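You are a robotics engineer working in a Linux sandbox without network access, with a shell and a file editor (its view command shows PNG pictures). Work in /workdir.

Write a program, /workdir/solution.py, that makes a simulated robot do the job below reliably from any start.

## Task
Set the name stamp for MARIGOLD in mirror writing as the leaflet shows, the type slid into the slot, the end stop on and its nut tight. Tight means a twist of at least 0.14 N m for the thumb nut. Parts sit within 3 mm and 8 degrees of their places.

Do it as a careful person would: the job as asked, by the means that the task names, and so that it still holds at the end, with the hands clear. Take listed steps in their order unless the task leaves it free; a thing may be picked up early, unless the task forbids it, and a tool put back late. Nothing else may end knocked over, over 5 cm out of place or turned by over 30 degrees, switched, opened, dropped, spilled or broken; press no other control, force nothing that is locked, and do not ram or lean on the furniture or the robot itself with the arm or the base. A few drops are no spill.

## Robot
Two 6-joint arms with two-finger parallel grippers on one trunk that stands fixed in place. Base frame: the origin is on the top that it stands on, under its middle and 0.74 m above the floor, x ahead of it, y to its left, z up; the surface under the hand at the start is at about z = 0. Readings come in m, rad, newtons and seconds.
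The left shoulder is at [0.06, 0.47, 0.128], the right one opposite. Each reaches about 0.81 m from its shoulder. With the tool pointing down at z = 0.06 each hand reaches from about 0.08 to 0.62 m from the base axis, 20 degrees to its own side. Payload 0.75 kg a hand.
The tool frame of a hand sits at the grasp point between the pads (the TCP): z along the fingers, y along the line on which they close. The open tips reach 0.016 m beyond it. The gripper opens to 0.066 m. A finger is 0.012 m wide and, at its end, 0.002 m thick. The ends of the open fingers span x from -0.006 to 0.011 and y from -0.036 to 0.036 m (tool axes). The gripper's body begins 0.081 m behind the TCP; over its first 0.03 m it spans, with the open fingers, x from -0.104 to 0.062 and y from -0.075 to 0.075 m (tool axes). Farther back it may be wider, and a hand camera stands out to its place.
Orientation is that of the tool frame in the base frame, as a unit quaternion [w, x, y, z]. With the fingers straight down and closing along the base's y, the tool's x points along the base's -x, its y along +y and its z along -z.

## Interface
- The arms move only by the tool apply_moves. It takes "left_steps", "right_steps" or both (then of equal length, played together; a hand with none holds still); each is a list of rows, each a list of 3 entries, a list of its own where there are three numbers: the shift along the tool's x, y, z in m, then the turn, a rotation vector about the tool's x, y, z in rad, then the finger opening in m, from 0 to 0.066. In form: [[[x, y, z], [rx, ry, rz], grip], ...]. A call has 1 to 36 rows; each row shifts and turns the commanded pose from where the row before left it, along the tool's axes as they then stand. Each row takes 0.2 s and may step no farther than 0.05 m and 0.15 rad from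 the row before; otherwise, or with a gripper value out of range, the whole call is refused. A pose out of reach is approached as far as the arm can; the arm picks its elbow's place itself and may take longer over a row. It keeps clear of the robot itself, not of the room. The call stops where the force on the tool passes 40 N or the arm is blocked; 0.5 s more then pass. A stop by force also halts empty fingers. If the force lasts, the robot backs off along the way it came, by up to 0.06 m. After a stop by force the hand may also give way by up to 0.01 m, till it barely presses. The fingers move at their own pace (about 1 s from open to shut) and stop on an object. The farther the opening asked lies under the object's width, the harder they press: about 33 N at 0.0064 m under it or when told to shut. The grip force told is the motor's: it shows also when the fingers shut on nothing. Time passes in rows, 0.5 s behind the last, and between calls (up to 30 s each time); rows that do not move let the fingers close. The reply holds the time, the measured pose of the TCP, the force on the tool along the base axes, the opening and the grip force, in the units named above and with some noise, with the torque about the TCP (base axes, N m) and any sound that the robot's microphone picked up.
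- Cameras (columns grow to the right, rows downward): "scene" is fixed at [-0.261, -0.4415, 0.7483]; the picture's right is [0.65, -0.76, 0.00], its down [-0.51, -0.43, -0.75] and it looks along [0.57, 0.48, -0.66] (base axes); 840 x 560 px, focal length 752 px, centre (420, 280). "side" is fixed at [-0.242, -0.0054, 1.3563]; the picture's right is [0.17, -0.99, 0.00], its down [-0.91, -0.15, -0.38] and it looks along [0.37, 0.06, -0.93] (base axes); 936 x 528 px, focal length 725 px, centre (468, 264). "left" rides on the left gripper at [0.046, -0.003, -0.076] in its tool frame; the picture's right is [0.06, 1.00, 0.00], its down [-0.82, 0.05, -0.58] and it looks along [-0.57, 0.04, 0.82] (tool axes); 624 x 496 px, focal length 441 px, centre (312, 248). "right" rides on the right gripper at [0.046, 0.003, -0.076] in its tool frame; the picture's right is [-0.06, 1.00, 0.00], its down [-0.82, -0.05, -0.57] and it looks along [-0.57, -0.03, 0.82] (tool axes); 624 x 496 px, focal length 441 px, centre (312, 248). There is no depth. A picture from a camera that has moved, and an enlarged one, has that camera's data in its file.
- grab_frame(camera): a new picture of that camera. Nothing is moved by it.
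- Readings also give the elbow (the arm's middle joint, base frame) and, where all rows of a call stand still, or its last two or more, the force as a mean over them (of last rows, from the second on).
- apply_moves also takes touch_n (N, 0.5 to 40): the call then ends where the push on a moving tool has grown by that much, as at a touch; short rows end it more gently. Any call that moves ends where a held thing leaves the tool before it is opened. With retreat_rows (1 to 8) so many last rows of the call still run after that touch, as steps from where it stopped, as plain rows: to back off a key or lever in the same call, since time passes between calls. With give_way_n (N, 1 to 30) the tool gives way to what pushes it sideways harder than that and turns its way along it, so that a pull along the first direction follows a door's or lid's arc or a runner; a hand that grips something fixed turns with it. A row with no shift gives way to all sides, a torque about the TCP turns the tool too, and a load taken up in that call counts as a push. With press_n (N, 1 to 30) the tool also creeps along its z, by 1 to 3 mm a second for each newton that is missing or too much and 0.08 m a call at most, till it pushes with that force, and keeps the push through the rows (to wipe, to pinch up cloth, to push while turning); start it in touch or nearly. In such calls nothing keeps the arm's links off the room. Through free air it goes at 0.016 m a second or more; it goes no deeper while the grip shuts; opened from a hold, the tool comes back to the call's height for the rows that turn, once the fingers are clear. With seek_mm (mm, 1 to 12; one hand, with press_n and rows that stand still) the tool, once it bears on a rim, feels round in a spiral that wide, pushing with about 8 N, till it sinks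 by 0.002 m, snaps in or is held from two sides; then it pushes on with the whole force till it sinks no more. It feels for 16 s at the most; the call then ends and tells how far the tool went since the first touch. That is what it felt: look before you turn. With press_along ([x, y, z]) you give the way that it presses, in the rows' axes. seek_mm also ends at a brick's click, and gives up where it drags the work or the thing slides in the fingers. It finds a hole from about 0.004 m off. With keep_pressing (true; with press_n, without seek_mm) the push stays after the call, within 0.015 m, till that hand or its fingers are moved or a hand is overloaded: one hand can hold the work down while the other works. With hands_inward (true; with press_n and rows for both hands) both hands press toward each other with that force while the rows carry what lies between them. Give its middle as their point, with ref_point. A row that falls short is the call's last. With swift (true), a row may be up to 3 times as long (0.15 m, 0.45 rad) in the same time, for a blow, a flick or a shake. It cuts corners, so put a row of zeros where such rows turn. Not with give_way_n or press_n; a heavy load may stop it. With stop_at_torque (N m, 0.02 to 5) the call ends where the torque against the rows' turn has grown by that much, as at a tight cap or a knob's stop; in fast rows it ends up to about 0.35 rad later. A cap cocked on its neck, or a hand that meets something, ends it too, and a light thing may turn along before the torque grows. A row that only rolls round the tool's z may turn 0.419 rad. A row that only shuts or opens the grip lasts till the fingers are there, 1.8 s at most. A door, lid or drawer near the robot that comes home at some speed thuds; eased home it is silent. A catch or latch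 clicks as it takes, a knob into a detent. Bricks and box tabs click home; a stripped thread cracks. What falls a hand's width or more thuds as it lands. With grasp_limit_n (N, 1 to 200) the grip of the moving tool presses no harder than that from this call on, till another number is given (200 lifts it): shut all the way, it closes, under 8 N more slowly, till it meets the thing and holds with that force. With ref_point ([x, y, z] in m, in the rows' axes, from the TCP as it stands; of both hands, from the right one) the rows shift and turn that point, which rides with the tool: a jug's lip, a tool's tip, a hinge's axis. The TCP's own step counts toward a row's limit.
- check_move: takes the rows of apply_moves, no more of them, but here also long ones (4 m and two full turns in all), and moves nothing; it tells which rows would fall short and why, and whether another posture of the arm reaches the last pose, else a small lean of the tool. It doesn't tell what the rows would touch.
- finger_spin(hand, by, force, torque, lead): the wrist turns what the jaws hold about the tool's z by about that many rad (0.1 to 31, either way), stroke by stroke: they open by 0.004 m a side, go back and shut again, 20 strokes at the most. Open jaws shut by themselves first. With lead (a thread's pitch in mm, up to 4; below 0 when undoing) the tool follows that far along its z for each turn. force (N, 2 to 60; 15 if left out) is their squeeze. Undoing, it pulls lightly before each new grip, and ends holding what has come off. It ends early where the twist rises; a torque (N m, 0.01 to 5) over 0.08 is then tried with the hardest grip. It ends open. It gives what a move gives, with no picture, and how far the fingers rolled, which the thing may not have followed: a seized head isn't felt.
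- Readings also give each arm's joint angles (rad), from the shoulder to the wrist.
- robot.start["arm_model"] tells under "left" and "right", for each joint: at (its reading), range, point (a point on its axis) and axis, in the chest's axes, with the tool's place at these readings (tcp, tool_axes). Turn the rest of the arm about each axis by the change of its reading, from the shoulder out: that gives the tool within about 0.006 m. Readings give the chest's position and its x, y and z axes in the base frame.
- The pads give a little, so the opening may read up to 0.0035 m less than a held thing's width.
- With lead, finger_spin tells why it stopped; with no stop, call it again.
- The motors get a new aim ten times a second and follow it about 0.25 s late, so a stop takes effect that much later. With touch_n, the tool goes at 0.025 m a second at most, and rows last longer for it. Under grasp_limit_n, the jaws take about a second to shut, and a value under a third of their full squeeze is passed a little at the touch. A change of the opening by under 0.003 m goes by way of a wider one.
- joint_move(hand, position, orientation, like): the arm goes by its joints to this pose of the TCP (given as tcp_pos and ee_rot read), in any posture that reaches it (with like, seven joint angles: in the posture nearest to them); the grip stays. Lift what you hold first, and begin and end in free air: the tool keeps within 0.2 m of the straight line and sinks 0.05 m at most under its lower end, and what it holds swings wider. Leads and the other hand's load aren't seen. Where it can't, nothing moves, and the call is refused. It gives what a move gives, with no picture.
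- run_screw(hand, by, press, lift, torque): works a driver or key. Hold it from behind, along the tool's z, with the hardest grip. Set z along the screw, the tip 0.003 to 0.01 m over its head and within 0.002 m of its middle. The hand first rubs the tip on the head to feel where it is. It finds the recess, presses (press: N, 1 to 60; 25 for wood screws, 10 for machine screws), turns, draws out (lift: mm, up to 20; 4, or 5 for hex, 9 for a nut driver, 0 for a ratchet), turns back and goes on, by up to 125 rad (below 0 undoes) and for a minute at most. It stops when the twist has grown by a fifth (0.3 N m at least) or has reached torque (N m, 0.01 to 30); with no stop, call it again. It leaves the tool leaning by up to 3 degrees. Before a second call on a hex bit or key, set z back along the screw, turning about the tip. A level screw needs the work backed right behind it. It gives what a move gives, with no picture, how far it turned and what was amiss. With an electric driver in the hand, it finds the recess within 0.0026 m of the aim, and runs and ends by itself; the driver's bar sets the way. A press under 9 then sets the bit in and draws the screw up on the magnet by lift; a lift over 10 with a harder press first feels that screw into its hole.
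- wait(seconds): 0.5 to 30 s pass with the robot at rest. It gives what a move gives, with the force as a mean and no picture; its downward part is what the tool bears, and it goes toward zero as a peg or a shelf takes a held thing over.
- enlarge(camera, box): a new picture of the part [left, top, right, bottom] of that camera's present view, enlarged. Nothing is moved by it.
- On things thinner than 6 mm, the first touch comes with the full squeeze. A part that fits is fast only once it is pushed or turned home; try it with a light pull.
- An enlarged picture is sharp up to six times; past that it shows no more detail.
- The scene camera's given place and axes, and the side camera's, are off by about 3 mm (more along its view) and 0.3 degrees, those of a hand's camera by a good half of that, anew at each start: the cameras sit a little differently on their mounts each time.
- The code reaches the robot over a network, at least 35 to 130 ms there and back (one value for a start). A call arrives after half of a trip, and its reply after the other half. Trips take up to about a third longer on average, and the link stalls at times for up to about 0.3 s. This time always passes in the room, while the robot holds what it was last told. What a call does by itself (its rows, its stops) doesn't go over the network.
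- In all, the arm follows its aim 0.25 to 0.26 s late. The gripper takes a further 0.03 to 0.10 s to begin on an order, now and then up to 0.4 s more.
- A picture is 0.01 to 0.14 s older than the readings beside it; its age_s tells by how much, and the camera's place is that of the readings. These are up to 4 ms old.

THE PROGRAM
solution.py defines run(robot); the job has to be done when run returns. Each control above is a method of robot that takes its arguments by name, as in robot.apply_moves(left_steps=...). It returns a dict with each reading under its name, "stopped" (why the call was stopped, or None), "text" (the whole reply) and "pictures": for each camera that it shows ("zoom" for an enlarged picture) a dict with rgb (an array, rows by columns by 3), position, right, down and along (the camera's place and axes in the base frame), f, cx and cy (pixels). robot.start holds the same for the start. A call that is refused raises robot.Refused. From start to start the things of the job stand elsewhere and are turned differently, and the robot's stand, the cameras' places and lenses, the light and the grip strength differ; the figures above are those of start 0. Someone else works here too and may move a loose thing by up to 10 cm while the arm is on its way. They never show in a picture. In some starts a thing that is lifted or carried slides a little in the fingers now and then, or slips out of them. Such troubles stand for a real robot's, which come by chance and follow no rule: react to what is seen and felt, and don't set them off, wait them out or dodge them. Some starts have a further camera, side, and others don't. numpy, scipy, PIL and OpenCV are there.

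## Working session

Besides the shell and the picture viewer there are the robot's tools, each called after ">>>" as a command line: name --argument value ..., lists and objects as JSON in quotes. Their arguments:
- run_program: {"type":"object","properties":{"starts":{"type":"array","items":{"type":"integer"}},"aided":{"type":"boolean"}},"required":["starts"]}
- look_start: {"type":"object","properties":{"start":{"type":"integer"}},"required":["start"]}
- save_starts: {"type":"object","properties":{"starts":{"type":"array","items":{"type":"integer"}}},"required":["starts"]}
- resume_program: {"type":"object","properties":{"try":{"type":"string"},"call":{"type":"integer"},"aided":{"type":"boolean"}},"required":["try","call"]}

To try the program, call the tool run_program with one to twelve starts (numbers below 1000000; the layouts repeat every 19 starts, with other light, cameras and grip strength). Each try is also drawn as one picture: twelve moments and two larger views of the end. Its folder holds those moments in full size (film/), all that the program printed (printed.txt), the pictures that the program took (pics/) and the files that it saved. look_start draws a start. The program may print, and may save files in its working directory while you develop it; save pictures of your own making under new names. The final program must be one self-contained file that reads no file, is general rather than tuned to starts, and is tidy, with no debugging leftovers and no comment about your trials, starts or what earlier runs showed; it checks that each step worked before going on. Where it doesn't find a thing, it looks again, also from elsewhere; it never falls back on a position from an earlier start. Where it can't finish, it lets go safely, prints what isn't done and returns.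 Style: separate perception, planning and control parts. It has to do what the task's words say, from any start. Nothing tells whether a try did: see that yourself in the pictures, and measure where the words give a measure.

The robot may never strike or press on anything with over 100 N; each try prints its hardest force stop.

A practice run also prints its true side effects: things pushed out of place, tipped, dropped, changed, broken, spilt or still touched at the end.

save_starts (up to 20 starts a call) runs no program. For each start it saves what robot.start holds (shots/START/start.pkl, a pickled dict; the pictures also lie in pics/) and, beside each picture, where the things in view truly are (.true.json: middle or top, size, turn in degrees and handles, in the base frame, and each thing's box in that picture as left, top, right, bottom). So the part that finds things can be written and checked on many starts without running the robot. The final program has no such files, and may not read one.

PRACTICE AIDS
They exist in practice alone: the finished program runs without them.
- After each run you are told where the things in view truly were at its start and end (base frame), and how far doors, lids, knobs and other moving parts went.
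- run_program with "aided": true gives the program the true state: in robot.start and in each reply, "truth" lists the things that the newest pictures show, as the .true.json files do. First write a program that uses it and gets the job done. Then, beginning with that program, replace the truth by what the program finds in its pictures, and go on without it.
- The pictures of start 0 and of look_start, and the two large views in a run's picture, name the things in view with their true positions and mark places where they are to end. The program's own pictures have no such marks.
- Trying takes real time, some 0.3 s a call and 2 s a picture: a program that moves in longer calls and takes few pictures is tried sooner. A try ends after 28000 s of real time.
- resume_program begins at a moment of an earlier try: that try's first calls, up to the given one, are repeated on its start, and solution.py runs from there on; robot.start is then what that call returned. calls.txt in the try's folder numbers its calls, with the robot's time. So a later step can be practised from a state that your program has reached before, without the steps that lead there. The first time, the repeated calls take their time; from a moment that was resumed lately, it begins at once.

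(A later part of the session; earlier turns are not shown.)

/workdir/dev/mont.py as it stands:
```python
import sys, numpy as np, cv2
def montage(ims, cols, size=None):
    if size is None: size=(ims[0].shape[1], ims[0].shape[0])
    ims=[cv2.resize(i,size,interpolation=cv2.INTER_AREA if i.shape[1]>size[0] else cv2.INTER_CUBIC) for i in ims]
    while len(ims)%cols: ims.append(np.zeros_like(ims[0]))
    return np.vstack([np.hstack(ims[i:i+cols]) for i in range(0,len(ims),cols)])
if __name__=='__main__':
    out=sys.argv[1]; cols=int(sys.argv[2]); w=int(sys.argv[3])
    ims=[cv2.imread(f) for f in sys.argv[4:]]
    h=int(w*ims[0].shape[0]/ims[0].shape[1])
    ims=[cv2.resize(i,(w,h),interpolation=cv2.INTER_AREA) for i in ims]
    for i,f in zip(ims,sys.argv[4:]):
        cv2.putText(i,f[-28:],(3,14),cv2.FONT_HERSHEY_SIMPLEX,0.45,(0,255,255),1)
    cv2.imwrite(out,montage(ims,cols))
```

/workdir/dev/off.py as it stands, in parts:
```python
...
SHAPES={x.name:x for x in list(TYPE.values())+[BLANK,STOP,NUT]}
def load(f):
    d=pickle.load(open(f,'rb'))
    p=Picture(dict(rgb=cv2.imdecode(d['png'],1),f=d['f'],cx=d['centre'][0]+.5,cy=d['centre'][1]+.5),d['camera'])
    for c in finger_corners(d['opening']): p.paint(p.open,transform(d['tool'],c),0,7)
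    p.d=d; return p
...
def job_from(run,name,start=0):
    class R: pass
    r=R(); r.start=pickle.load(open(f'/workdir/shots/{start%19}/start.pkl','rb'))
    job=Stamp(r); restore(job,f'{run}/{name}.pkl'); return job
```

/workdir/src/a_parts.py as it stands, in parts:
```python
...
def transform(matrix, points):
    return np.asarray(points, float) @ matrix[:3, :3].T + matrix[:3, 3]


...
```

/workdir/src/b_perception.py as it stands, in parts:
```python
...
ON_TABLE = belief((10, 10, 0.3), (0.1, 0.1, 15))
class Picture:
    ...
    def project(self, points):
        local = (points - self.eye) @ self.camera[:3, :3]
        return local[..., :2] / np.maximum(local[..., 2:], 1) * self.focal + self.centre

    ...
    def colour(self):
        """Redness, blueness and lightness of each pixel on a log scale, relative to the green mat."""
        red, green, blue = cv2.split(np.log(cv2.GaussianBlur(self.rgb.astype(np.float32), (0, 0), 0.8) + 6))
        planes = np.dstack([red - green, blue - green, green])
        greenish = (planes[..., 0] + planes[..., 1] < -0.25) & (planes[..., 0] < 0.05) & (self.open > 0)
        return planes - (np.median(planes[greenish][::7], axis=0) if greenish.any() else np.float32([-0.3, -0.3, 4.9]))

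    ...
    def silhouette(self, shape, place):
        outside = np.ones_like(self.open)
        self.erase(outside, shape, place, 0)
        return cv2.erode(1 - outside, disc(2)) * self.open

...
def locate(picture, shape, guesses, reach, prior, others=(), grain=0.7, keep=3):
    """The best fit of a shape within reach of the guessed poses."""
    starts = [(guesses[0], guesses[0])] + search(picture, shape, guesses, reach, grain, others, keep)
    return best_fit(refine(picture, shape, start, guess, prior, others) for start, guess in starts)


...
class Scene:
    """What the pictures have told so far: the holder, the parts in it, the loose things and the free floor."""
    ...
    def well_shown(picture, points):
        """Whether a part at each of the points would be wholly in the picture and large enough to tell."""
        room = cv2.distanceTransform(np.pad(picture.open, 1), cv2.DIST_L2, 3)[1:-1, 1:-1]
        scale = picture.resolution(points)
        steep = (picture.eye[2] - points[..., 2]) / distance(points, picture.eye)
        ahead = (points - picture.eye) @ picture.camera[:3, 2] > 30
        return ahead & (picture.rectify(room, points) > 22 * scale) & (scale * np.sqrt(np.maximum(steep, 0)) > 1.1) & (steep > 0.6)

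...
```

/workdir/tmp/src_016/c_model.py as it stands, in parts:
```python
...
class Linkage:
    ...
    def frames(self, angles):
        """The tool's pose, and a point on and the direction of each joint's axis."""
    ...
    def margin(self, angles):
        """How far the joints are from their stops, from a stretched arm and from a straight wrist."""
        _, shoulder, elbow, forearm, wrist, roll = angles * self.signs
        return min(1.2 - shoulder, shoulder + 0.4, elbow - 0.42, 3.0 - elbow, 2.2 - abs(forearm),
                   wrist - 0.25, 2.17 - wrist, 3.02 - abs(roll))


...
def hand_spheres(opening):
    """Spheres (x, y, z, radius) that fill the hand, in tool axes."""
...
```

```bash
cd /workdir && cat src/e_control.py src/z_debug.py src/x8.py src/x7.py
```

```text
# ======================================================================================
# Control
# ======================================================================================

JOINT_READINGS = [0, 1, 3, 4, 5, 6]


class Mishap(Exception):
    """A move was stopped or can't be made, or the hand lost what it held."""


class Link:
    """The robot's calls, with the newest readings kept."""

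    def __init__(self, robot):
        self.robot, self.readings = robot, dict(robot.start)

    def call(self, name, **arguments):
        try:
            reply = getattr(self.robot, name)(**arguments)
        except self.robot.Refused as refusal:
            raise Mishap(str(refusal)) from refusal
        self.readings.update({key: value for key, value in reply.items() if key.startswith(SIDES)})
        return reply

    def angles(self, side):
        return np.array(self.readings[side + "_joint angles"])[JOINT_READINGS]

    def frame(self, camera):
        return self.call("grab_frame", camera=camera)["pictures"][camera]


class Stiction:
    """How far each joint rests behind its aim: a sag under its load, and friction against its last move."""

    TYPICAL = np.array([[0, 0, 2.6, 0], [-1, -2.5, 2, 1.7], [0, -1.8, 7, 0], [0, -8, 2, 3], [0, 0, 3.5, 0], [0, 0, 3, 0]]) / 1000
    SPREAD = np.array([[1, 0, 1, 0], [2, 0.5, 2, 0.3], [2, 0.5, 1.5, 0], [1, 3, 1, 1], [1, 3, 1, 1], [1, 0, 1, 0]]) / 1000
    NOISE = 0.005

    def __init__(self, linkage):
        self.linkage, self.values = linkage, self.TYPICAL.copy()
        self.covariance = np.array([np.diag(row ** 2) for row in self.SPREAD])

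    def terms(self, angles, way):
        weight = self.linkage.weight(angles)
        return np.c_[np.ones(6), weight, way * np.ones(6), way * np.abs(weight)]

    def lag(self, angles, way):
        """Aim minus angle for joints that last moved in these ways (-1 to 1)."""
        return (self.terms(angles, way) * self.values).sum(1)

    def way(self, angles, aim):
        middle = self.lag(angles, 0)
        return np.clip((aim - angles - middle) / np.maximum(self.lag(angles, 1) - middle, 0.001), -1, 1)

    def learn(self, angles, way, aim):
        surprise = np.clip(aim - angles - self.lag(angles, way), -0.015, 0.015)
        for joint, terms in enumerate(self.terms(angles, way)):
            if way[joint]:
                spread = self.covariance[joint] @ terms
                gain = spread / (terms @ spread + self.NOISE ** 2)
                self.values[joint] += gain * surprise[joint]
                self.covariance[joint] -= np.outer(gain, spread)


class Arm:
    """Moves one arm. Its joints stick, so each is aimed past its goal by the lag that it shows."""

    EASE = np.array([0.004, 0.004, 0.005, 0.012, 0.012, 0.012])

    def __init__(self, link, side, calibration):
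        self.link, self.side, self.calibration = link, side, calibration
        self.linkage = calibration.linkages[side]
        self.stiction = Stiction(self.linkage)
        self.aim, self.grip, self.load = self.angles, min(self.opening, 66.0), None

    @property
    def angles(self):
        return self.link.angles(self.side)

    @property
    def tool(self):
        return self.calibration.tool(self.side, self.angles)

    @property
    def opening(self):
        return 1000 * self.link.readings[self.side + "_opening"]

    @property
    def holding(self):
        return self.load is not None and self.opening > self.load.width - 4.5

    @property
    def twist(self):
        """How hard the hand twists what it holds about the tool's z (N m)."""
        return -self.tool[:3, 2] @ self.link.readings[self.side + "_moment"]

    @property
    def slack_aim(self):
        """The aim at which the arm stays where it is and pushes on nothing."""
        return self.angles + self.stiction.lag(self.angles, 0)

    def reaches(self, angles):
        return self.linkage.margin(angles) > min(0, self.linkage.margin(self.angles)) - 0.06

    def look(self):
        data = self.link.frame(self.side)
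        tool = self.tool
        picture = Picture(data, tool @ self.calibration.mount(self.side))
        for corners in finger_corners(self.opening):
            picture.paint(picture.open, transform(tool, corners), 0, 7)
        return picture

    def swing(self, aim):
        """Aim the joints at a posture; unlike rows, this doesn't depend on where they were aimed before."""
        tool = self.linkage.tool(aim)
        x, y, z, w = Rotation.from_matrix(tool[:3, :3]).as_quat().tolist()
        self.link.call("joint_move", hand=self.side, position=(tool[:3, 3] / 1000).tolist(), orientation=[w, x, y, z],
                       like=np.insert(aim, 2, 0).tolist())
        self.aim = aim

    def send(self, steps, aim, **limits):
        """Send one call of rows that ends at an aim."""
        rows = [[(step[:3] / 1000).tolist(), step[3:].tolist(), self.grip / 1000] for step in steps]
        stopped = self.link.call("apply_moves", **{self.side + "_steps": rows}, **limits)["stopped"]
        self.aim = aim
        if stopped:
            self.swing(self.slack_aim)
            raise Mishap(stopped)
        if self.load and not self.holding:
            raise Mishap("the hand is empty")

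    def play(self, aims, grip=None, **limits):
        """Send a row, or as many as it takes, for each of the aims."""
        self.grip = self.grip if grip is None else float(np.clip(grip, 0, 66))
        steps, ends = [], []
        for start, end in chain([self.aim] + list(aims)):
            count = 1
            while True:
                tools = [self.linkage.tool(aim) for aim in np.linspace(start, end, count + 1)]
                parts = np.array([difference(inverse(a) @ b, np.eye(4)) for a, b in chain(tools)])
                if distance(parts[:, :3], 0).max() < 49 and distance(parts[:, 3:], 0).max() < 0.148:
                    break
                count += 1
            steps.extend(parts)
            ends.extend(np.linspace(start, end, count + 1)[1:])
        for first in range(0, len(steps), 36):
            self.send(steps[first:first + 36], ends[first:first + 36][-1], **limits)

    def roll(self, angle, pace=0.4, **limits):
        """Turn the last joint alone, by an angle about the tool's z."""
        count = int(abs(angle) / pace) + 1
        steps = [np.r_[np.zeros(5), angle / count]] * count + [np.zeros(6)]
        self.send(steps, self.aim + np.r_[np.zeros(5), angle * self.linkage.signs[5]], **limits)

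    def follow(self, postures, speed, grip=None, free=False, **limits):
        """Pass through the postures at up to speed (mm a second), gently at both ends; free moves teach the lags."""
        postures = np.array([self.angles] + list(postures))
        if not self.reaches(postures[-1]):
            raise Mishap("the pose is out of reach")
        dense = np.vstack([postures[:1]] + [np.linspace(a, b, 2 + int(np.abs(a - b).max() / 0.05))[1:] for a, b in chain(postures)])
        steps = np.array([difference(b, a) for a, b in chain([self.linkage.tool(angles) for angles in dense])])
        effort = np.maximum(distance(steps[:, :3], 0) / (0.2 * speed), distance(steps[:, 3:], 0) / 0.12)
        marks = np.r_[0, np.cumsum(effort + 1e-9)]
        count = int(np.ceil(marks[-1])) + 2
        paces = np.minimum(1, np.minimum(np.arange(count) + 1, count - np.arange(count)) / 2.5)
        path = np.array([np.interp(np.cumsum(paces) / paces.sum() * marks[-1], marks, column) for column in dense.T]).T
        way, run, aims = self.stiction.way(postures[0], self.aim), np.zeros(6), []
        for before, angles in chain(np.vstack([postures[:1], path])):
            moved = angles - before
            way = way + np.minimum(1, np.abs(moved) / 0.001) * (np.sign(moved) - way)
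            run = np.where(run * moved < 0, 0, run) + moved
            aims.append(angles + self.stiction.lag(angles, way))
        self.play(aims + aims[-1:], grip, **limits)
        if free and self.angles[2] > 0.9:
            self.stiction.learn(self.angles, np.sign(run) * (np.abs(run) > 0.015), self.aim)

    def glide(self, tool, speed=50, **manner):
        """Move the tool along a straight line to a pose."""
        start = self.tool
        step = difference(tool, start)
        shares = np.linspace(0, 1, 2 + int(np.linalg.norm(step[:3]) / 10))[1:]
        postures = [self.calibration.readings(self.side, displaced(start, share * step)) for share in shares]
        self.follow(np.unwrap([self.angles] + postures, axis=0)[1:], speed, **manner)

    def retreat(self, tool):
        """Glide through free air toward a pose, as far as the arm reaches."""
        step = difference(tool, self.tool)
        for share in (1, 0.8, 0.6, 0.4, 0.2):
            goal = displaced(self.tool, share * step)
            if self.reaches(self.calibration.readings(self.side, goal)):
                self.glide(goal, free=True)
                return

    def rise(self, height):
        self.retreat(raised(self.tool, height))

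    def withdraw(self):
        self.retreat(backed(self.tool))

    def nudge(self, error, point, scale):
        """One small correction of a point that rides with the tool; shoulder and elbow jerk, so they are spared."""
        angles = self.angles
        jacobian = scale @ self.linkage.jacobian(angles + self.calibration.bias(self.side, angles), point)
        for joints in ((1, 0, 0, 1, 1, 1), (1, 1, 1, 1, 1, 1)):
            usable = jacobian * joints
            change = np.linalg.solve(usable.T @ usable + np.diag(0.25 / self.EASE ** 2), usable.T @ error)
            if np.abs(error - usable @ change).max() < 0.9:
                break
        way = np.sign(change)
        aim = way * np.maximum(way * (self.aim + 0.7 * change), way * (angles + change + self.stiction.lag(angles, 0.6 * way)))
        low, high = (angles + self.stiction.lag(angles, sign) + sign * (0.008 + np.abs(change)) for sign in (-1, 1))
        self.play([np.where(np.abs(change) < 0.0008, self.aim, np.clip(aim, low, high))] * 2)

    def settle(self, goal, seat, shifts, degrees, tries=8):
        """Bring the frame that sits so on the tool to the goal, within tolerances along and about the goal's axes.

        Returns the number of corrections made.
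        """
        scale = np.kron(np.eye(2), goal[:3, :3].T) / np.r_[shifts, np.multiply(degrees, DEG)][:, None]
        for attempt in range(tries):
            error = scale @ difference(goal, self.tool @ seat)
            if np.abs(error).max() <= 1:
                return attempt
            self.nudge(error, (self.tool @ seat)[:3, 3], scale)
        return tries

    def set_grip(self, grip):
        self.play([self.aim], grip)

    def shut_on(self, shape, place, grasp):
        """Shut the fingers on a thing, which centres it between them; where its width isn't felt, they open again."""
        planned, opening = inverse(grasp.hold), self.grip
        seat = displaced(planned, difference(inverse(self.tool) @ place, planned) * (1, 0, 1, 0, 1, 0))
        self.set_grip(0)
        if -3 < self.opening - grasp.width < 1.2:
            self.load = Load(shape, grasp.width, seat)
        else:
            self.set_grip(opening)
        return self.load is not None

    def slacken(self):
        self.play([self.slack_aim] * 2)

    def let_go(self):
        self.load = None
        self.slacken()
        self.set_grip(self.opening + RELEASE)

# ---------------------------------------------------------------- development only
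import pickle, time, sys
np.set_printoptions(precision=1, suppress=True, linewidth=220)
DBG = dict(n=0, calls=0, t0=time.time(), job=None, verbose=False)
LOG = []
def log(*a):
    if not LOG: LOG.append(open("log.txt", "w"))
    print(f"[{DBG['calls']}]", *a, file=LOG[0], flush=True)
_call = Link.call
def call(self, name, **kw):
    r = _call(self, name, **kw); DBG['calls'] += 1; DBG['last'] = r
    if r.get('stopped'): log('STOPPED', name, r['stopped'])
    extra = [l for l in r['text'].split('\n') if l and not l.startswith(('t:', 'left', 'right', 'chest', 'truth', 'stops so far', 'stopped in row', 'head pan'))]
    if extra and name not in ('grab_frame', 'enlarge'): log('TEXT', name, ' / '.join(extra)[:400])
    return r
Link.call = call
_look = Arm.look
def look(self):
    p = _look(self); DBG['n'] += 1; p.tag = f"p{DBG['n']:03d}"; p.drawn = p.rgb[..., ::-1].copy(); p.drawn[p.open == 0, 0] = 70
    pickle.dump(dict(png=cv2.imencode('.png', p.rgb)[1], f=p.focal, centre=p.centre, camera=p.camera, tool=self.tool, opening=self.opening, side=self.side, angles=self.angles, call=DBG['calls']), open(p.tag + '.pkl', 'wb'))
    save(p); return p
Arm.look = look
def save(p): cv2.imwrite(p.tag + '.jpg', p.drawn)
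def mark(p, fit, colour=(255, 0, 255)):
    if not hasattr(p, 'drawn'): return
    pts, px, _ = visible_edges(p, fit.shape, fit.pose)
    for u in px[p.shows(px)]: cv2.circle(p.drawn, tuple(int(x) for x in u.round()), 0, colour)
    u = np.clip(p.project(transform(fit.pose, fit.shape.middle)), 10, p.size - 60)
    if hasattr(fit, 'score'): cv2.putText(p.drawn, f"{fit.shape.name[-3:]} {fit.score:.2f}", (int(u[0]) + 15, int(u[1])), 0, .45, (255, 255, 0), 1)
    save(p)
_find = find_things
def find_things(p, *a):
    fits, strays = _find(p, *a)
    for f in fits: mark(p, f)
    if hasattr(p, 'drawn'):
        for x in strays: cv2.circle(p.drawn, tuple(int(v) for v in p.project(x)), 14, (0, 0, 255), 1)
        save(p)
    return fits, strays
_add = Calibration.add
def add(self, side, angles, camera, fit):
    d = difference(fit.pose, self.holder); _add(self, side, angles, camera, fit)
    if DBG['verbose']: log(f"  holder p{DBG['n']:03d} {side} sc {fit.score:.2f} seen {fit.seen:.2f}", d[:3], d[3:] / DEG)
Calibration.add = add
def dump(job, name='state.pkl'):
    c, s = job.calibration, job.scene
    pickle.dump(dict(first=c.first, values=c.values, views=c.views, mounts=c.mounts, loose=[(t.shape.name, t.pose) for t in s.loose], set=[(t.shape.name, t.pose) for t in s.set], strays=s.strays, free=s.seen_free, close=s.seen_close, backdrop=s.backdrop,
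                     arms={k: (a.aim, a.grip, a.stiction.values, a.stiction.covariance) for k, a in job.arms.items()}, working=job.working and job.working.side, calls=DBG['calls']), open(name, 'wb'))
def things(job):
    for t in job.scene.loose: log('  ', t.shape.name, t.middle, round(heading(t.pose) / DEG))
    log('  strays', job.scene.strays, 'holder', job.calibration.values[-3:] / [1, 1, DEG])
def wrap(cls, name, before=None, after=None):
    f = getattr(cls, name)
    def g(self, *a, **k):
        if before: before(self, *a, **k)
        try: r = f(self, *a, **k)
        except Mishap as e:
            if not getattr(e, 'told', 0): e.told = 1; log('MISHAP in', name, e)
            raise
        if after: after(self, r, *a, **k)
        return r
    setattr(cls, name, g)
def d6(d): return f"{d[:3]} {d[3:] / DEG}"
_locate = locate
def locate(p, shape, guesses, *a, **k):
    f = _locate(p, shape, guesses, *a, **k)
    who = sys._getframe(1).f_code.co_name
    if who not in ('<listcomp>', 'find_things', 'note_holder', 'find_held', 'is_gone', 'agreement', 'find_fallen'):
        mark(p, f, (255, 255, 0) if shape is HOLDER else (255, 0, 255))
        if who != 'holder_in' or f.score < .8 or DBG['verbose']: log(f"      {who} {getattr(p, 'tag', '')} {shape.name} {f.score:.2f} {f.seen:.2f}", d6(difference(f.pose, guesses[0])))
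    return f
_fh = find_held
def find_held(p, shape, tool, seat, lifted, others):
    pickle.dump(dict(shape=shape.name, seat=seat, anchor=seat + lifted, others=[(o.shape.name, o.pose) for o in others]), open(p.tag + '.load', 'wb'))
    f = _fh(p, shape, tool, seat, lifted, others); mark(p, f, (0, 255, 255)); d = difference(inverse(tool) @ f.pose, seat)
    big = np.abs(d[:3]).max() > 1.5 or np.abs(d[3:]).max() > 2 * DEG
    if DBG['verbose'] or f.score < .7 or big: log(f"      load {p.tag} {f.score:.2f} {f.seen:.2f}", d6(d), 'MOVED' * bool(big and lifted))
    return f
Workshop.note_load.__globals__['find_held'] = find_held
_ff = find_fallen
def find_fallen(ps, shape, spot, reach, known, supports, leaning):
    t = time.time(); r = _ff(ps, shape, spot, reach, known, supports, leaning)
    if ps: pickle.dump(dict(tags=[p.tag for p in ps], cameras=[p.camera for p in ps], shape=shape.name, spot=spot, reach=reach, known=[(o.shape.name, o.pose) for o in known], n=len(supports), truth=DBG['last'].get('truth')), open(ps[0].tag + '.fallen', 'wb'))
    log(f"    fallen? {shape.name} {[p.tag for p in ps]} at {spot} leaning {leaning} {time.time() - t:.0f}s", ' | '.join(f"{m:.2f} {transform(x, shape.middle)} up {x[2, :3]}" for m, x in r[:3]))
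    for p in ps:
        if r: mark(p, Fit(shape, r[0][1], r[0][0], 1, 0), (0, 255, 255))
    return r
wrap(Workshop, 'look_for', lambda s, shape, spot, radius, *a: log('  LOOK FOR', shape.name, spot, radius), lambda s, r, shape, *a: log('  now known', [(t.middle, t.pose[2, :3]) for t in s.scene.all_of(shape)]))
SAMPLES = []
wrap(Stiction, 'learn', lambda s, angles, way, aim: SAMPLES.append((s.linkage.shoulder[1] > 0, angles, way, aim, s.linkage.weight(angles), s.lag(angles, way))))
def tilt_of(g): return round(float(np.degrees(np.arcsin(np.clip(g.hold[:3, 0] @ (0, 0, 1), -1, 1)))))
wrap(Workshop, 'take', lambda s, p: log(f"  take {p.thing.shape.name} at", p.thing.pose[:3, 3], round(heading(p.thing.pose) / DEG), p.side, 'tilt', tilt_of(p.grasp), 'x', p.grasp.hold[:2, 0], 'cross' * p.grasp.crosswise, f"open {p.opening:.0f} cost {p.cost:.1f} goal", p.goal[:2, 3], *([] if p.thing.standing else ['FALLEN', p.thing.pose[2, :3], '->', p.goal[2, :3]])), lambda s, r, p: r or log('  take FAILED'))
wrap(Workshop, 'put_down', lambda s, arm, p: log('  put down', p[:3, 3], round(heading(p) / DEG)))
wrap(Workshop, 'recover', lambda s: log('  RECOVER'))
wrap(Workshop, 'inspect', None, lambda s, r, arm, *a, **k: DBG.get('ready') and log('  inspect', arm.side, a[0], getattr(r, 'tag', None)))
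wrap(Workshop, 'prepare', None, lambda s, r: (DBG.update(ready=1), dump(s), log('prepared', len(s.scene.loose), 'things', ' '.join(sorted(t.shape.name.replace('letter ', '') for t in s.scene.loose)), s.calibration.values[-3:] / [1, 1, DEG])))
wrap(Arm, 'settle', lambda s, *a, **k: DBG.update(c0=DBG['calls'], e0=difference(a[0], s.tool @ a[1])), lambda s, r, *a, **k: (DBG['verbose'] and r or r > 4) and log(f"      settle by {sys._getframe(2).f_code.co_name} from {d6(DBG['e0'])} n={r} to {d6(difference(a[0], s.tool @ a[1]))}"))
wrap(Arm, 'glide', None, lambda s, r, tool, *a, **k: DBG['verbose'] and log(f"      glide by {sys._getframe(2).f_code.co_name} err {d6(difference(tool, s.tool))} F", np.array(s.link.readings[s.side + '_wrist_force'])))
wrap(Arm, 'send')
wrap(Arm, 'roll', None, lambda s, r, a, *_, **k: a > 0 and log(f"      roll {a:.2f} twist {s.twist:.2f} op {s.opening:.1f} grip", s.link.readings[s.side + '_gripper_force']))
wrap(Stamp, 'regrip_nut', None, lambda s, r, arm, p: log(f"    nut at {r:.1f} tips", transform(inverse(s.scene.set[-1].pose) @ arm.tool, (0, 0, 15.5))))
wrap(Stamp, 'leave', lambda s: checkpoint(s, 'end'))
wrap(Stamp, 'lower_into', None, lambda s, h, arm, place, *a, **k: log('    lowered', d6(difference(inverse(h) @ arm.tool @ arm.load.seat, place))))
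wrap(Stamp, 'slide', None, lambda s, r, arm, h, home: log(f"    slid {arm.side} home {home:.1f} off", d6(difference(inverse(s.scene.holder.pose) @ s.scene.set[-1].pose, in_slot(home)))))
_note_last = Stamp.note_last
def note_last(self, arm, nearest):
    global best_fit
    kept, got, lk = best_fit, [], Arm.look
    def spy(fits): got.append(kept(fits)); return got[-1]
    def look2(a): got.append(lk(a)); return got[-1]
    best_fit, Arm.look = spy, look2; before = self.scene.set[-1].pose
    try: return _note_last(self, arm, nearest)
    finally:
        best_fit, Arm.look = kept, lk; mark(got[0], got[-1]); f = got[-1]
        log(f"      note_last {got[0].tag} {f.shape.name} {f.score:.2f} {f.seen:.2f}", d6(difference(f.pose, before)))
Stamp.note_last = note_last
def checkpoint(job, name):
    dump(job, name + '.pkl'); pickle.dump(SAMPLES, open('lags.pkl', 'wb'))
wrap(Stamp, 'persist', lambda s, step, *a: (log('STEP', step.__name__, *a), checkpoint(s, f"at_{step.__name__}{''.join(map(str, a))}")))
def restore(job, name):
    d = pickle.load(open(name, 'rb')); c, s = job.calibration, job.scene
    shapes = {x.name: x for x in list(TYPE.values()) + [BLANK, STOP, NUT]}
    c.first, c.values, c.views = d['first'], d['values'], d['views']; c.mounts.update(d['mounts']); s.holder.pose = c.holder
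    s.loose = [Thing(shapes[n], p) for n, p in d['loose']]; s.set = [Thing(shapes[n], p) for n, p in d['set']]
    s.strays, s.seen_free, s.seen_close, s.backdrop = d['strays'], d['free'], d['close'], d['backdrop']
    for k, a in job.arms.items(): a.aim, a.grip, a.stiction.values, a.stiction.covariance = d['arms'][k]
    job.working = job.arms.get(d['working']); DBG.update(calls=d['calls'], ready=1)
def resumed(robot, name):
    any_ = dict(position=[0, 0, 0], right=[1, 0, 0], down=[0, 1, 0], along=[0, 0, 1])
    robot.start['pictures'] = dict(scene=any_, left=any_, right=any_)
    job = Stamp(robot); restore(job, name); return job
def lay(job, shape, rest, spots=None):
    for _ in range(3):
        things = job.find(shape)
        goals = [(upright(*s[:2], y * DEG) @ shape.grounded(rest @ lean), 2 * (lean[2, 2] < 1)) for s in (spots or job.planner.free_spots(shape, things)) for y in range(0, 360, 30) for lean in (np.eye(4), about_x(.2), about_x(-.2), about_y(.2), about_y(-.2))]
        pick = job.planner.best_pick(things[:1], range(-175, 181, 5), goals, job.planner.lowering)
        if not pick: log('no pick'); return
        if job.take(pick):
            job.put_down(job.arms[pick.side], pick.goal); return
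def run(robot):
    job = Stamp(robot); job.prepare()
    def right(shape):
        arm, _ = job.fetch(shape, [0], [(np.eye(4), 0)], lambda *a: 0)
        log('  UPRIGHT AGAIN', shape.name); job.put_down(arm, min(job.planner.ferry_goals(shape), key=lambda g: g[1] + job.planner.lowering(arm.side, Grasp(inverse(arm.load.seat), arm.load.width, False, 0), g[0]))[0]); job.find(shape)
    for shape, rests in ((NUT, (about_y(np.pi / 2), about_y(np.pi))), (STOP, (about_x(np.pi / 2),)), (TYPE['G'], (TYPE['G'].rests[3], about_x(np.pi)))):
        log('STEP', shape.name)
        try:
            for rest in rests: lay(job, shape, rest)
            right(shape)
        except (Mishap, Unfinished) as e:
            log('GAVE UP', e); job.recover()
    checkpoint(job, 'end')
# forced drops (development only)
_lower = Stamp.lower_into
DROPPED = set()
def lower_into(self, arm, place, hover, *a, **k):
    if 'rng' not in DBG: DBG['rng'] = np.random.default_rng(int(abs(self.calibration.first[-3]) * 1000 + abs(self.calibration.values[0]) * 1e7))
    rng, key = DBG['rng'], len(self.scene.set)
    if key not in DROPPED:
        DROPPED.add(key)
        if rng.random() < (0.35 if key < 10 else 0.9):
            goal = self.scene.holder.pose @ raised(place, hover + 20) @ inverse(arm.load.seat)
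            way = self.planner.route(arm.side, arm.angles, self.calibration.readings(arm.side, goal), arm.opening, arm.load)
            way = np.vstack([np.linspace(x, y, 20)[1:] for x, y in chain([arm.angles] + way)])
            tools = np.array([arm.linkage.tool(x)[:3, 3] for x in way]); s = np.r_[0, np.cumsum(distance(tools[1:], tools[:-1]))]
            cut = max(1, np.searchsorted(s, s[-1] * rng.uniform(0.2, 1.0)))
            arm.follow(way[:cut], 110)
            load, arm.load = arm.load, None
            log('  FORCED DROP', load.shape.name, (arm.tool @ load.seat)[:3, 3], 'holder frame', (inverse(self.scene.holder.pose) @ arm.tool @ load.seat)[:3, 3])
            tip = arm.tool @ pose(FINGERTIP)
            lean = pose(tip[:3, 3] + (0, 0, 6), rng.normal(0, 9 * DEG, 3) * (1, 1, 0)) @ pose(-tip[:3, 3]) @ arm.tool
            if arm.reaches(self.calibration.readings(arm.side, lean)): arm.glide(lean)
            arm.set_grip(arm.opening + 5); arm.rise(15); arm.set_grip(0); arm.load = load
            raise Mishap('forced drop')
    return _lower(self, arm, place, hover, *a, **k)
Stamp.lower_into = lower_into
```

```bash
cd /workdir && ls runs/019_start5 | head -20; cut -c1-260 runs/019_start5/log.txt | head -90; cat dev/off.py
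```

```text
calls.txt
end.pkl
film
film.png
lags.pkl
log.txt
p001.jpg
p001.pkl
p002.jpg
p002.pkl
p003.jpg
p003.pkl
p004.jpg
p004.pkl
p005.jpg
p005.pkl
p006.jpg
p006.pkl
p007.jpg
p007.pkl
[67] prepared 14 things A D E G I L M N O R blank blank end stop thumb nut [330.9 119.3 -90.1]
[67] STEP thumb nut
[67]   take thumb nut at [213.2 330.1  -0. ] 0 left tilt 45 x [0.5 0.5]  open 44 cost 8.1 goal [126.9  -5.3]
[70]       take p032 thumb nut 0.90 1.00 [-0.6  3.6  1.3] [-0.  0. -0.]
[72]       grip p033 thumb nut 0.93 1.00 [-0.  -0.9  0.9] [-0. -0. -0.]
[74]       grip p034 thumb nut 0.86 1.00 [ 0.2  0.2 -0.1] [ 0.  -0.1  0. ]
[77]   put down [126.9  -5.3   9.2] 60
[84]   LOOK FOR thumb nut [130.    0.   10.5] 130
[86]   inspect left [150.   0.  10.] p037
[88]   inspect left [195.  65.  10.] p038
[90]   inspect left [445. 245.  10.] p039
[92]   inspect left [255.   0.  10.] p040
[95]   inspect right [  65. -110.   10.] p041
[97]   inspect right [400. -80.  10.] p042
[100]   inspect left [117.5   7.3  10. ] p043
[103]   inspect left [117.5   7.3  10. ] p044
[105]   inspect left [117.5   7.3  10. ] p045
[105]     fallen? thumb nut ['p043', 'p044', 'p045'] at [117.5   7.3  10. ] leaning False 2s 0.87 [116.5   7.1   9.5] up [-1.  0.  0.] | 0.87 [116.5   7.1   9.5] up [-1.  0.  0.] | 0.59 [117.8   9.1   6.3] up [ 0. -0.  1.]
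[105]   now known [(array([116.5,   7.1,   9.5]), array([-1.,  0.,  0.]))]
[105]   take thumb nut at [113.6   1.5   9.4] 64 right tilt 50 x [-0.6  0. ]  open 26 cost 18.7 goal [150. -80.] FALLEN [-1.  0.  0.] -> [-0.  0. -1.]
[109]       take p046 thumb nut 0.80 1.00 [-0.3  0.9 -1.5] [-0.7  0.4 -0.2]
[111]       grip p047 thumb nut 0.83 1.00 [ 0.3 -0.2 -1.2] [-0.3  0.2 -0.2]
[119]       settle by grip from [  3.2   5.8 -10.1] [-0.7  0.5  0.1] n=8 to [ 3.4  7.3 -8.9] [-0.1 -0.  -0.2]
[121]       grip p048 thumb nut 0.87 1.00 [ 0.2 -0.1 -0.9] [-0.3  0.2  0.4]
[127]       settle by grip from [  7.8  16.  -22.7] [-0.5  0.3  0.4] n=6 to [  6.9  16.7 -22. ] [ 1.2 -1.2 -4.6]
[130]   take FAILED
[130]   LOOK FOR thumb nut [116.2   8.    7.9] 130
[132]   inspect right [125. -40.  10.] p049
[134]   inspect right [185.   0.  10.] p050
[138]   inspect left [165.  95.  10.] p051
[140]   inspect left [85. 65. 10.] p052
[142]   inspect left [115.7   7.9  10. ] p053
[145]   inspect left [115.7   7.9  10. ] p054
[147]   inspect left [115.7   7.9  10. ] p055
[147]     fallen? thumb nut ['p053', 'p054', 'p055'] at [115.7   7.9  10. ] leaning False 2s 0.86 [116.9   7.2   9.5] up [-1.  0.  0.] | 0.86 [116.9   7.2   9.4] up [-1.  0.  0.] | 0.56 [117.8   8.9   6.3] up [-0. -0.  1.]
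[147]   now known [(array([116.9,   7.2,   9.5]), array([-1.,  0.,  0.]))]
[147]   take thumb nut at [114.    1.6   9.4] 64 right tilt 50 x [-0.6  0. ]  open 26 cost 18.7 goal [150. -80.] FALLEN [-1.  0.  0.] -> [-0.  0. -1.]
[151]       take p056 thumb nut 0.80 1.00 [-0.3  0.8 -1.1] [-0.7  0.4  0.3]
[153]       grip p057 thumb nut 0.85 1.00 [-0.5  1.3 -0.7] [-0.4  0.2 -0.8]
[161]       settle by grip from [  7.4  16.  -22.5] [-1.   0.3 -0.8] n=8 to [ 23.   42.4 -54.6] [ 0.4 -2.  -3.4]
[163]       grip p058 thumb nut 0.88 1.00 [ 0.2 -1.5 -1. ] [-0.1  0.1  0.1]
[169]       settle by grip from [  9.   15.3 -23.9] [-0.3 -0.  -0.3] n=6 to [  6.2  19.2 -24.8] [ 2.3  0.8 -9.4]
[172]   take FAILED
[172]   LOOK FOR thumb nut [116.6   8.1   8.3] 130
[174]   inspect right [125. -40.  10.] p059
[176]   inspect right [200.   0.  10.] p060
[178]   inspect right [ 10. -65.  10.] p061
[182]   inspect left [75. 75. 10.] p062
[182]   now known []
[182]   LOOK FOR thumb nut [331.  119.3  15.8] 700
[184]   inspect left [ 65. 120.  10.] p063
[186]   inspect left [230. 340.  10.] p064
[188]   inspect left [350. 140.  10.] p065
[190]   inspect left [ 95. 285.  10.] p066
[192]   inspect left [120.   0.  10.] p067
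[194]   inspect left [265. 445.  10.] p068
[196]   inspect left [410.   0.  10.] p069
[198]   inspect left [ 10. 300.  10.] p070
[200]   inspect left [420.  65.  10.] p071
[202]   inspect left [ 55. 195.  10.] p072
[204]   inspect left [155. 320.  10.] p073
[207]   inspect right [ 165. -220.   10.] p074
[209]   inspect right [ 440. -220.   10.] p075
[211]   inspect right [  25. -220.   10.] p076
[213]   inspect right [  30. -100.   10.] p077
[215]   inspect right [ 385. -100.   10.] p078
[218]   inspect left [297.3 181.9  10. ] p079
[220]   inspect left [297.3 181.9  10. ] p080
[222]   inspect left [297.3 181.9  10. ] p081
[222]     fallen? thumb nut ['p079', 'p080', 'p081'] at [297.3 181.9  10. ] leaning False 2s 0.40 [305.2 169.9  38.4] up [-1. -0.  0.] | 0.40 [304.5 167.8  38.4] up [-1.  0. -0.] | 0.39 [304.5 169.9  38.4] up [-1.  0.  0.]
[224]   inspect left [331.  119.2  30. ] p082
[226]   inspect left [331.  119.2  30. ] p083
[228]   inspect left [331.  119.2  30. ] p084
[228]     fallen? thumb nut ['p082', 'p083', 'p084'] at [331.  119.2  30. ] leaning False 2s 0.26 [363.  107.4  27.4] up [-1. -0. -0.] | 0.21 [363.   99.9  27.4] up [-1. -0. -0.] | 0.00 [362.2 197.3  27.4] up [-1. -0.  0.]
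[230]   inspect left [464.1 119.8  10. ] p085
[232]   inspect left [464.1 119.8  10. ] p086
[235]   inspect left [464.1 119.8  10. ] p087
[235]     fallen? thumb nut ['p085', 'p086', 'p087'] at [464.1 119.8  10. ] leaning False 2s 0.15 [459.6 134.2   9.5] up [-1. -0. -0.] | 0.14 [459.6 134.3   9.5] up [-1. -0. -0.] | 0.13 [459.6 106.1   9.5] up [-1.  0. -0.]
[237]   inspect left [454.4 217.4  10. ] p088
[239]   inspect left [454.4 217.4  10. ] p089
[242]   inspect left [454.4 217.4  10. ] p090
[242]     fallen? thumb nut ['p088', 'p089', 'p090'] at [454.4 217.4  10. ] leaning False 3s 0.13 [492.4 218.7   9.5] up [-1. -0. -0.] | 0.12 [492.1 218.6   9.4] up [-1.  0.  0.] | 0.11 [488.9 218.7   9.5] up [-1.  0.  0.]
[244]   inspect left [331.1 174.2  30. ] p091
[246]   inspect left [331.1 174.2  30. ] p092
[249]   inspect left [331.1 174.2  30. ] p093
[249]     fallen? thumb nut ['p091', 'p092', 'p093'] at [331.1 174.2  30. ] leaning False 2s 0.42 [302.5 182.1  27.4] up [-1.  0.  0.] | 0.35 [303.6 166.1  27.4] up [-1.  0. -0.] | 0.33 [365.  168.4  27.5] up [-1.  0. -0.]
[251]   inspect left [331.   64.2  30. ] p094
[253]   inspect left [331.   64.2  30. ] p095
[255]   inspect left [331.   64.2  30. ] p096
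[255]     fallen? thumb nut ['p094', 'p095', 'p096'] at [331.   64.2  30. ] leaning False 2s 0.29 [363.1  37.8  27.4] up [-1. -0. -0.] | 0.14 [363.6  21.8  27.4] up [-1. -0. -0.] | 0.14 [346.   84.1  29.4] up [-1.  0.  0.]
import sys,pickle,re,glob,time; sys.path.insert(0,'/workdir')
import solution as so
from solution import *
SHAPES={x.name:x for x in list(TYPE.values())+[BLANK,STOP,NUT]}
def load(f):
    d=pickle.load(open(f,'rb'))
    p=Picture(dict(rgb=cv2.imdecode(d['png'],1),f=d['f'],cx=d['centre'][0]+.5,cy=d['centre'][1]+.5),d['camera'])
    for c in finger_corners(d['opening']): p.paint(p.open,transform(d['tool'],c),0,7)
    p.d=d; return p
def draw(p,fits,scale=1,colour=(255,0,255),others=()):
    im=cv2.resize(p.rgb[...,::-1],None,fx=scale,fy=scale,interpolation=cv2.INTER_CUBIC)
    for f in fits:
        _,px,_=visible_edges(p,f.shape,f.pose,others)
        for u in px[p.shows(px)]: cv2.circle(im,tuple(int(x) for x in ((u+.5)*scale)),0 if scale<2 else 1,colour,-1)
    return im
def job_from(run,name,start=0):
    class R: pass
    r=R(); r.start=pickle.load(open(f'/workdir/shots/{start%19}/start.pkl','rb'))
    job=Stamp(r); restore(job,f'{run}/{name}.pkl'); return job
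```

```bash
cd /workdir && python3 dev/mont.py tmp/m.png 4 1600 runs/019_start5/p046.jpg runs/019_start5/p047.jpg runs/019_start5/p048.jpg runs/019_start5/p058.jpg runs/019_start5/p059.jpg runs/019_start5/p060.jpg runs/019_start5/p061.jpg runs/019_start5/p062.jpg runs/019_start5/p063.jpg runs/019_start5/p067.jpg runs/019_start5/p072.jpg runs/019_start5/p077.jpg; sed -n 105,130p runs/019_start5/calls.txt | cut -c1-250
```

```text
105 231.1 s grab_frame
106 242.8 s apply_moves
107 250.6 s apply_moves
108 251.6 s apply_moves
109 251.6 s grab_frame
110 253.0 s apply_moves
111 253.1 s grab_frame
112 254.1 s apply_moves
113 255.0 s apply_moves
114 256.0 s apply_moves
115 256.9 s apply_moves
116 257.9 s apply_moves
117 258.8 s apply_moves
118 259.7 s apply_moves
119 260.7 s apply_moves
120 262.0 s apply_moves
121 262.1 s grab_frame
122 263.1 s apply_moves
123 264.0 s apply_moves
124 265.0 s apply_moves
125 265.9 s apply_moves
126 266.9 s apply_moves
127 267.8 s apply_moves
128 269.1 s apply_moves
129 270.3 s apply_moves
130 272.4 s apply_moves
```

View /workdir/tmp/m.png

```text
read_image /workdir/tmp/m.png failed: ret.returncode=1, ret.stderr=b'convert: the picture is 6400x3813 pixels; each side may be at most 4096\n'
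```

```bash
cd /workdir && python3 dev/mont.py tmp/m.png 4 400 runs/019_start5/p046.jpg runs/019_start5/p047.jpg runs/019_start5/p048.jpg runs/019_start5/p058.jpg runs/019_start5/p059.jpg runs/019_start5/p060.jpg runs/019_start5/p061.jpg runs/019_start5/p062.jpg runs/019_start5/p063.jpg runs/019_start5/p067.jpg runs/019_start5/p072.jpg runs/019_start5/p077.jpg
```

```text
(no output)
```

View /workdir/tmp/m.png

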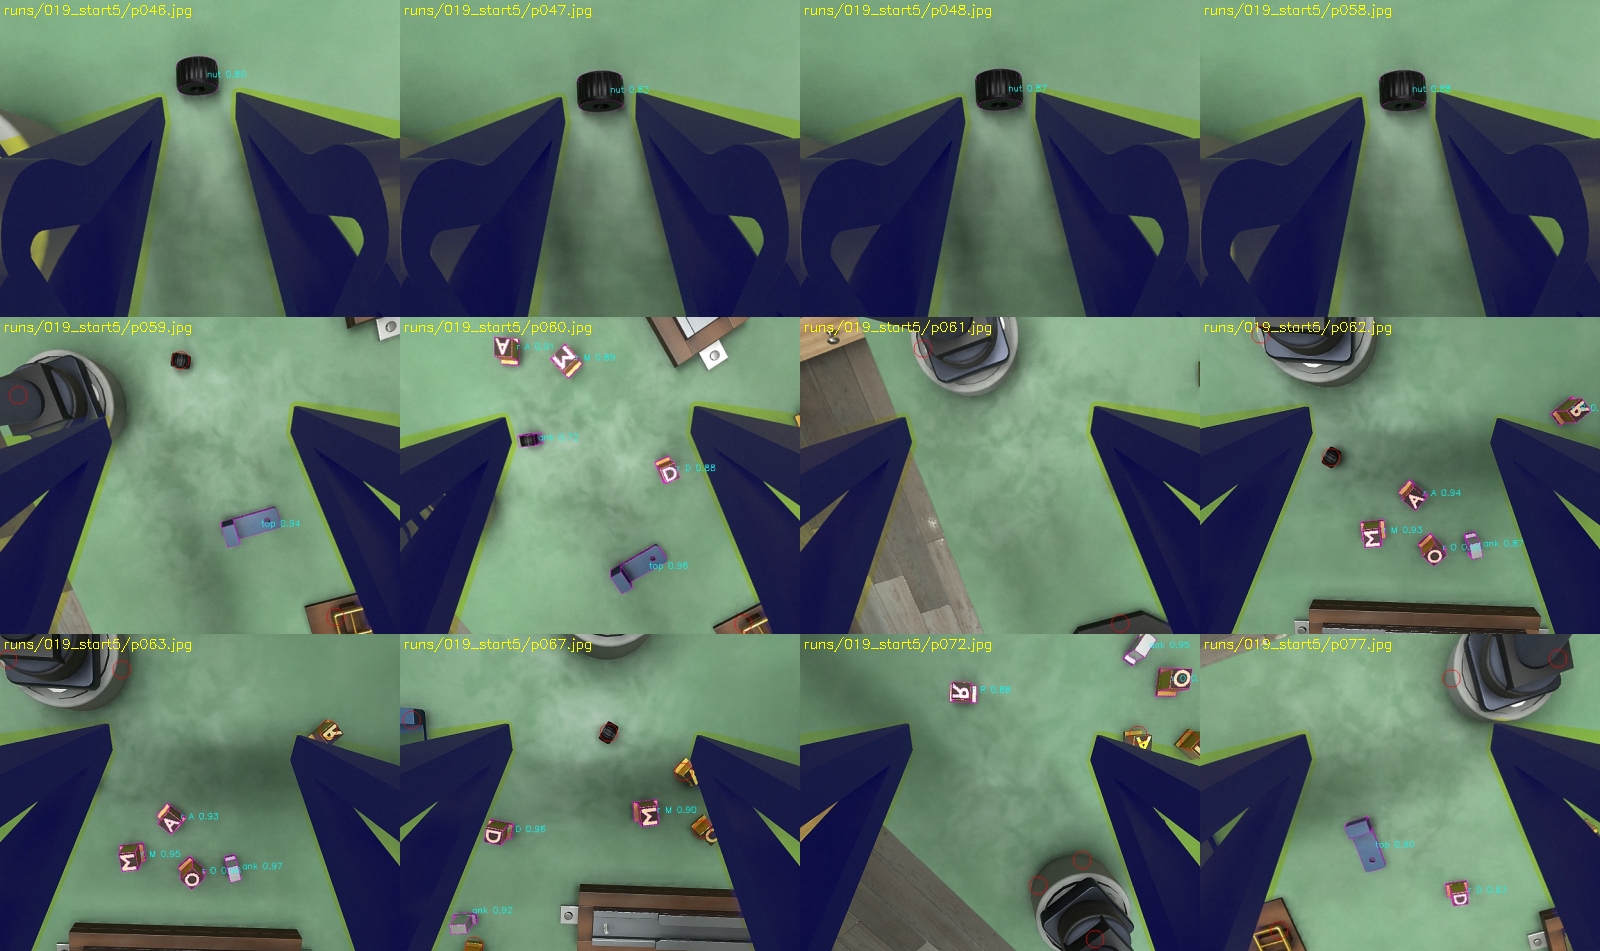

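```bash
cd /workdir && cat > tmp/t1.py <<'E'
import sys; sys.path.insert(0,'/workdir/dev')
from off import *
np.set_printoptions(precision=3,suppress=True)
job=job_from('runs/019_start5','end',5)
for n in (46,47,48,56,57,58):
    p=load(f'runs/019_start5/p{n:03d}.pkl'); a=p.d['angles']; L=job.calibration.linkages['right']
    t,pts,_=L.frames(a)
    sp=hand_spheres(26); P=transform(t,sp[:,:3])
    r=np.hypot(P[:,0],P[:,1])-sp[:,3]
    print(n,a,L.margin(a),t[:3,3],t[:3,2],'wrist',pts[3],'closest',P[r.argmin()],r.min())
p=load('runs/019_start5/p060.pkl')
spot=np.array([117,7,9.5]); u=p.project(spot).astype(int); print(u, p.colour[u[1]-3:u[1]+4,u[0]-3:u[0]+4].reshape(-1,3).mean(0))
E
python3 tmp/t1.py; python3 - <<'E'
import pickle
s=pickle.load(open('/workdir/shots/5/start.pkl','rb'))
for j in s['arm_model']['right']['joints'] if 'joints' in s['arm_model']['right'] else [s['arm_model']['right']]: print(j)
E
```

```text
46 [ 1.634  0.178  2.159 -1.115  0.356 -1.578] 0.10599999999999998 [ 94.484 -25.415  52.829] [ 0.276  0.588 -0.76 ] wrist [  39.29  -142.763  204.694] closest [ 23.674 -51.693 140.916] 32.85558701067605
47 [ 1.618  0.239  2.124 -1.164  0.337 -1.532] 0.08700000000000002 [ 99.186 -14.327  39.286] [ 0.276  0.583 -0.764] wrist [  43.977 -130.818  191.804] closest [ 28.549 -39.94  127.708] 25.094126986017116
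48 [ 1.614  0.241  2.121 -1.133  0.335 -1.564] 0.08500000000000002 [ 99.837 -14.739  38.058] [ 0.273  0.577 -0.77 ] wrist [  45.301 -129.989  191.757] closest [ 29.6   -39.624 127.005] 25.459348423809082
56 [ 1.662  0.082  2.21  -1.051  0.386 -1.642] 0.136 [ 86.411 -42.307  73.824] [ 0.273  0.6   -0.752] wrist [  31.837 -162.059  224.028] closest [ 15.396 -70.511 161.148] 48.17210643917731
57 [ 1.627  0.183  2.155 -1.117  0.34  -1.585] 0.09000000000000002 [ 94.801 -22.973  52.218] [ 0.267  0.593 -0.76 ] wrist [  41.513 -141.414  203.916] closest [ 24.679 -50.277 140.544] 32.00748744730049
58 [ 1.613  0.237  2.119 -1.112  0.328 -1.59 ] 0.07800000000000001 [ 98.472 -13.911  39.736] [ 0.265  0.58  -0.77 ] wrist [  45.634 -129.808  193.542] closest [ 28.861 -39.504 128.974] 24.923219956763624
[202 191] [ 0.238  0.247 -0.972]
{'at': [0.00122, -0.06597, 0.0, 1.73049, -0.00122, 1.49138, 0.0014], 'range': [[-3.05433, 3.05433], [-1.81514, 1.22173], [0.0, 0.0], [0.03491, 3.10669], [-3.05433, 3.05433], [-1.8326, 2.19911], [-3.05433, 3.05433]], 'point': [[0.06, -0.47, -0.048], [0.06, -0.47, 0.0], [0.06, -0.47, 0.0], [0.0997, -0.4699, 0.3033], [0.2988, -0.4697, 0.2846], [0.3983, -0.4696, 0.2752], [0.3968, -0.4697, 0.1705]], 'axis': [[0.0, 0.0, 1.0], [-0.0013, 1.0, 0.0], [0.0, 0.0, 0.0], [-0.0013, 1.0, 0.0], [0.9956, 0.0013, -0.0936], [-0.0014, 1.0, -0.0012], [-0.0143, -0.0012, -0.9999]], 'slides': [False, False, False, False, False, False, False], 'tcp': [0.3956, -0.4698, 0.0755], 'tool_axes': [[-0.9999, 0.0009, 0.0135], [0.0008, 1.0, -0.0012], [-0.0135, -0.0012, -0.9999]]}
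```

```bash
cd /workdir && cat > tmp/t2.py <<'E'
import sys; sys.path.insert(0,'/workdir/dev')
from off import *
from multiprocessing import Pool
import os
def one(run):
    out=[]
    if not os.path.exists(run+'/state.pkl'): return out
    d=pickle.load(open(run+'/state.pkl','rb'))
    for f in sorted(glob.glob(run+'/p0[0-3]*.pkl')):
        p=load(f)
        if p.d['call']>d['calls']: break
        for n,x in d['loose']:
            if n in('blank','thumb nut'):
                s=SHAPES[n]; m=transform(x,s.middle)
                if Scene.well_shown(p,m[None,None])[0,0]:
                    fit=locate(p,s,[x],6,ON_TABLE)
                    if fit.score>.8:
                        reg=p.silhouette(s,fit.pose); l=p.colour[reg>0][:,2]
                        out.append((n,run,f[-8:-4],[(l>t).mean() for t in(-.9,-.7,-.5,-.3)]))
    return out
if __name__=='__main__':
    R=sum(Pool(6).map(one,glob.glob('runs/01[789]_*')),[])
    for n in('blank','thumb nut'):
        a=np.array([r[3] for r in R if r[0]==n]); print(n,len(a)); print(np.percentile(a,[0,2,10,50,90,98,100],axis=0).round(2))
E
nproc; OMP_NUM_THREADS=1 python3 tmp/t2.py
```

```text
2
blank 118
[[0.9 0.7 0.6 0.4]
 [1.  0.9 0.7 0.5]
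 [1.  0.9 0.8 0.6]
 [1.  1.  0.9 0.8]
 [1.  1.  1.  0.9]
 [1.  1.  1.  1. ]
 [1.  1.  1.  1. ]]
thumb nut 75
[[0.  0.  0.  0. ]
 [0.1 0.  0.  0. ]
 [0.1 0.  0.  0. ]
 [0.2 0.1 0.  0. ]
 [0.5 0.3 0.1 0. ]
 [0.6 0.4 0.2 0. ]
 [0.6 0.4 0.2 0. ]]
```

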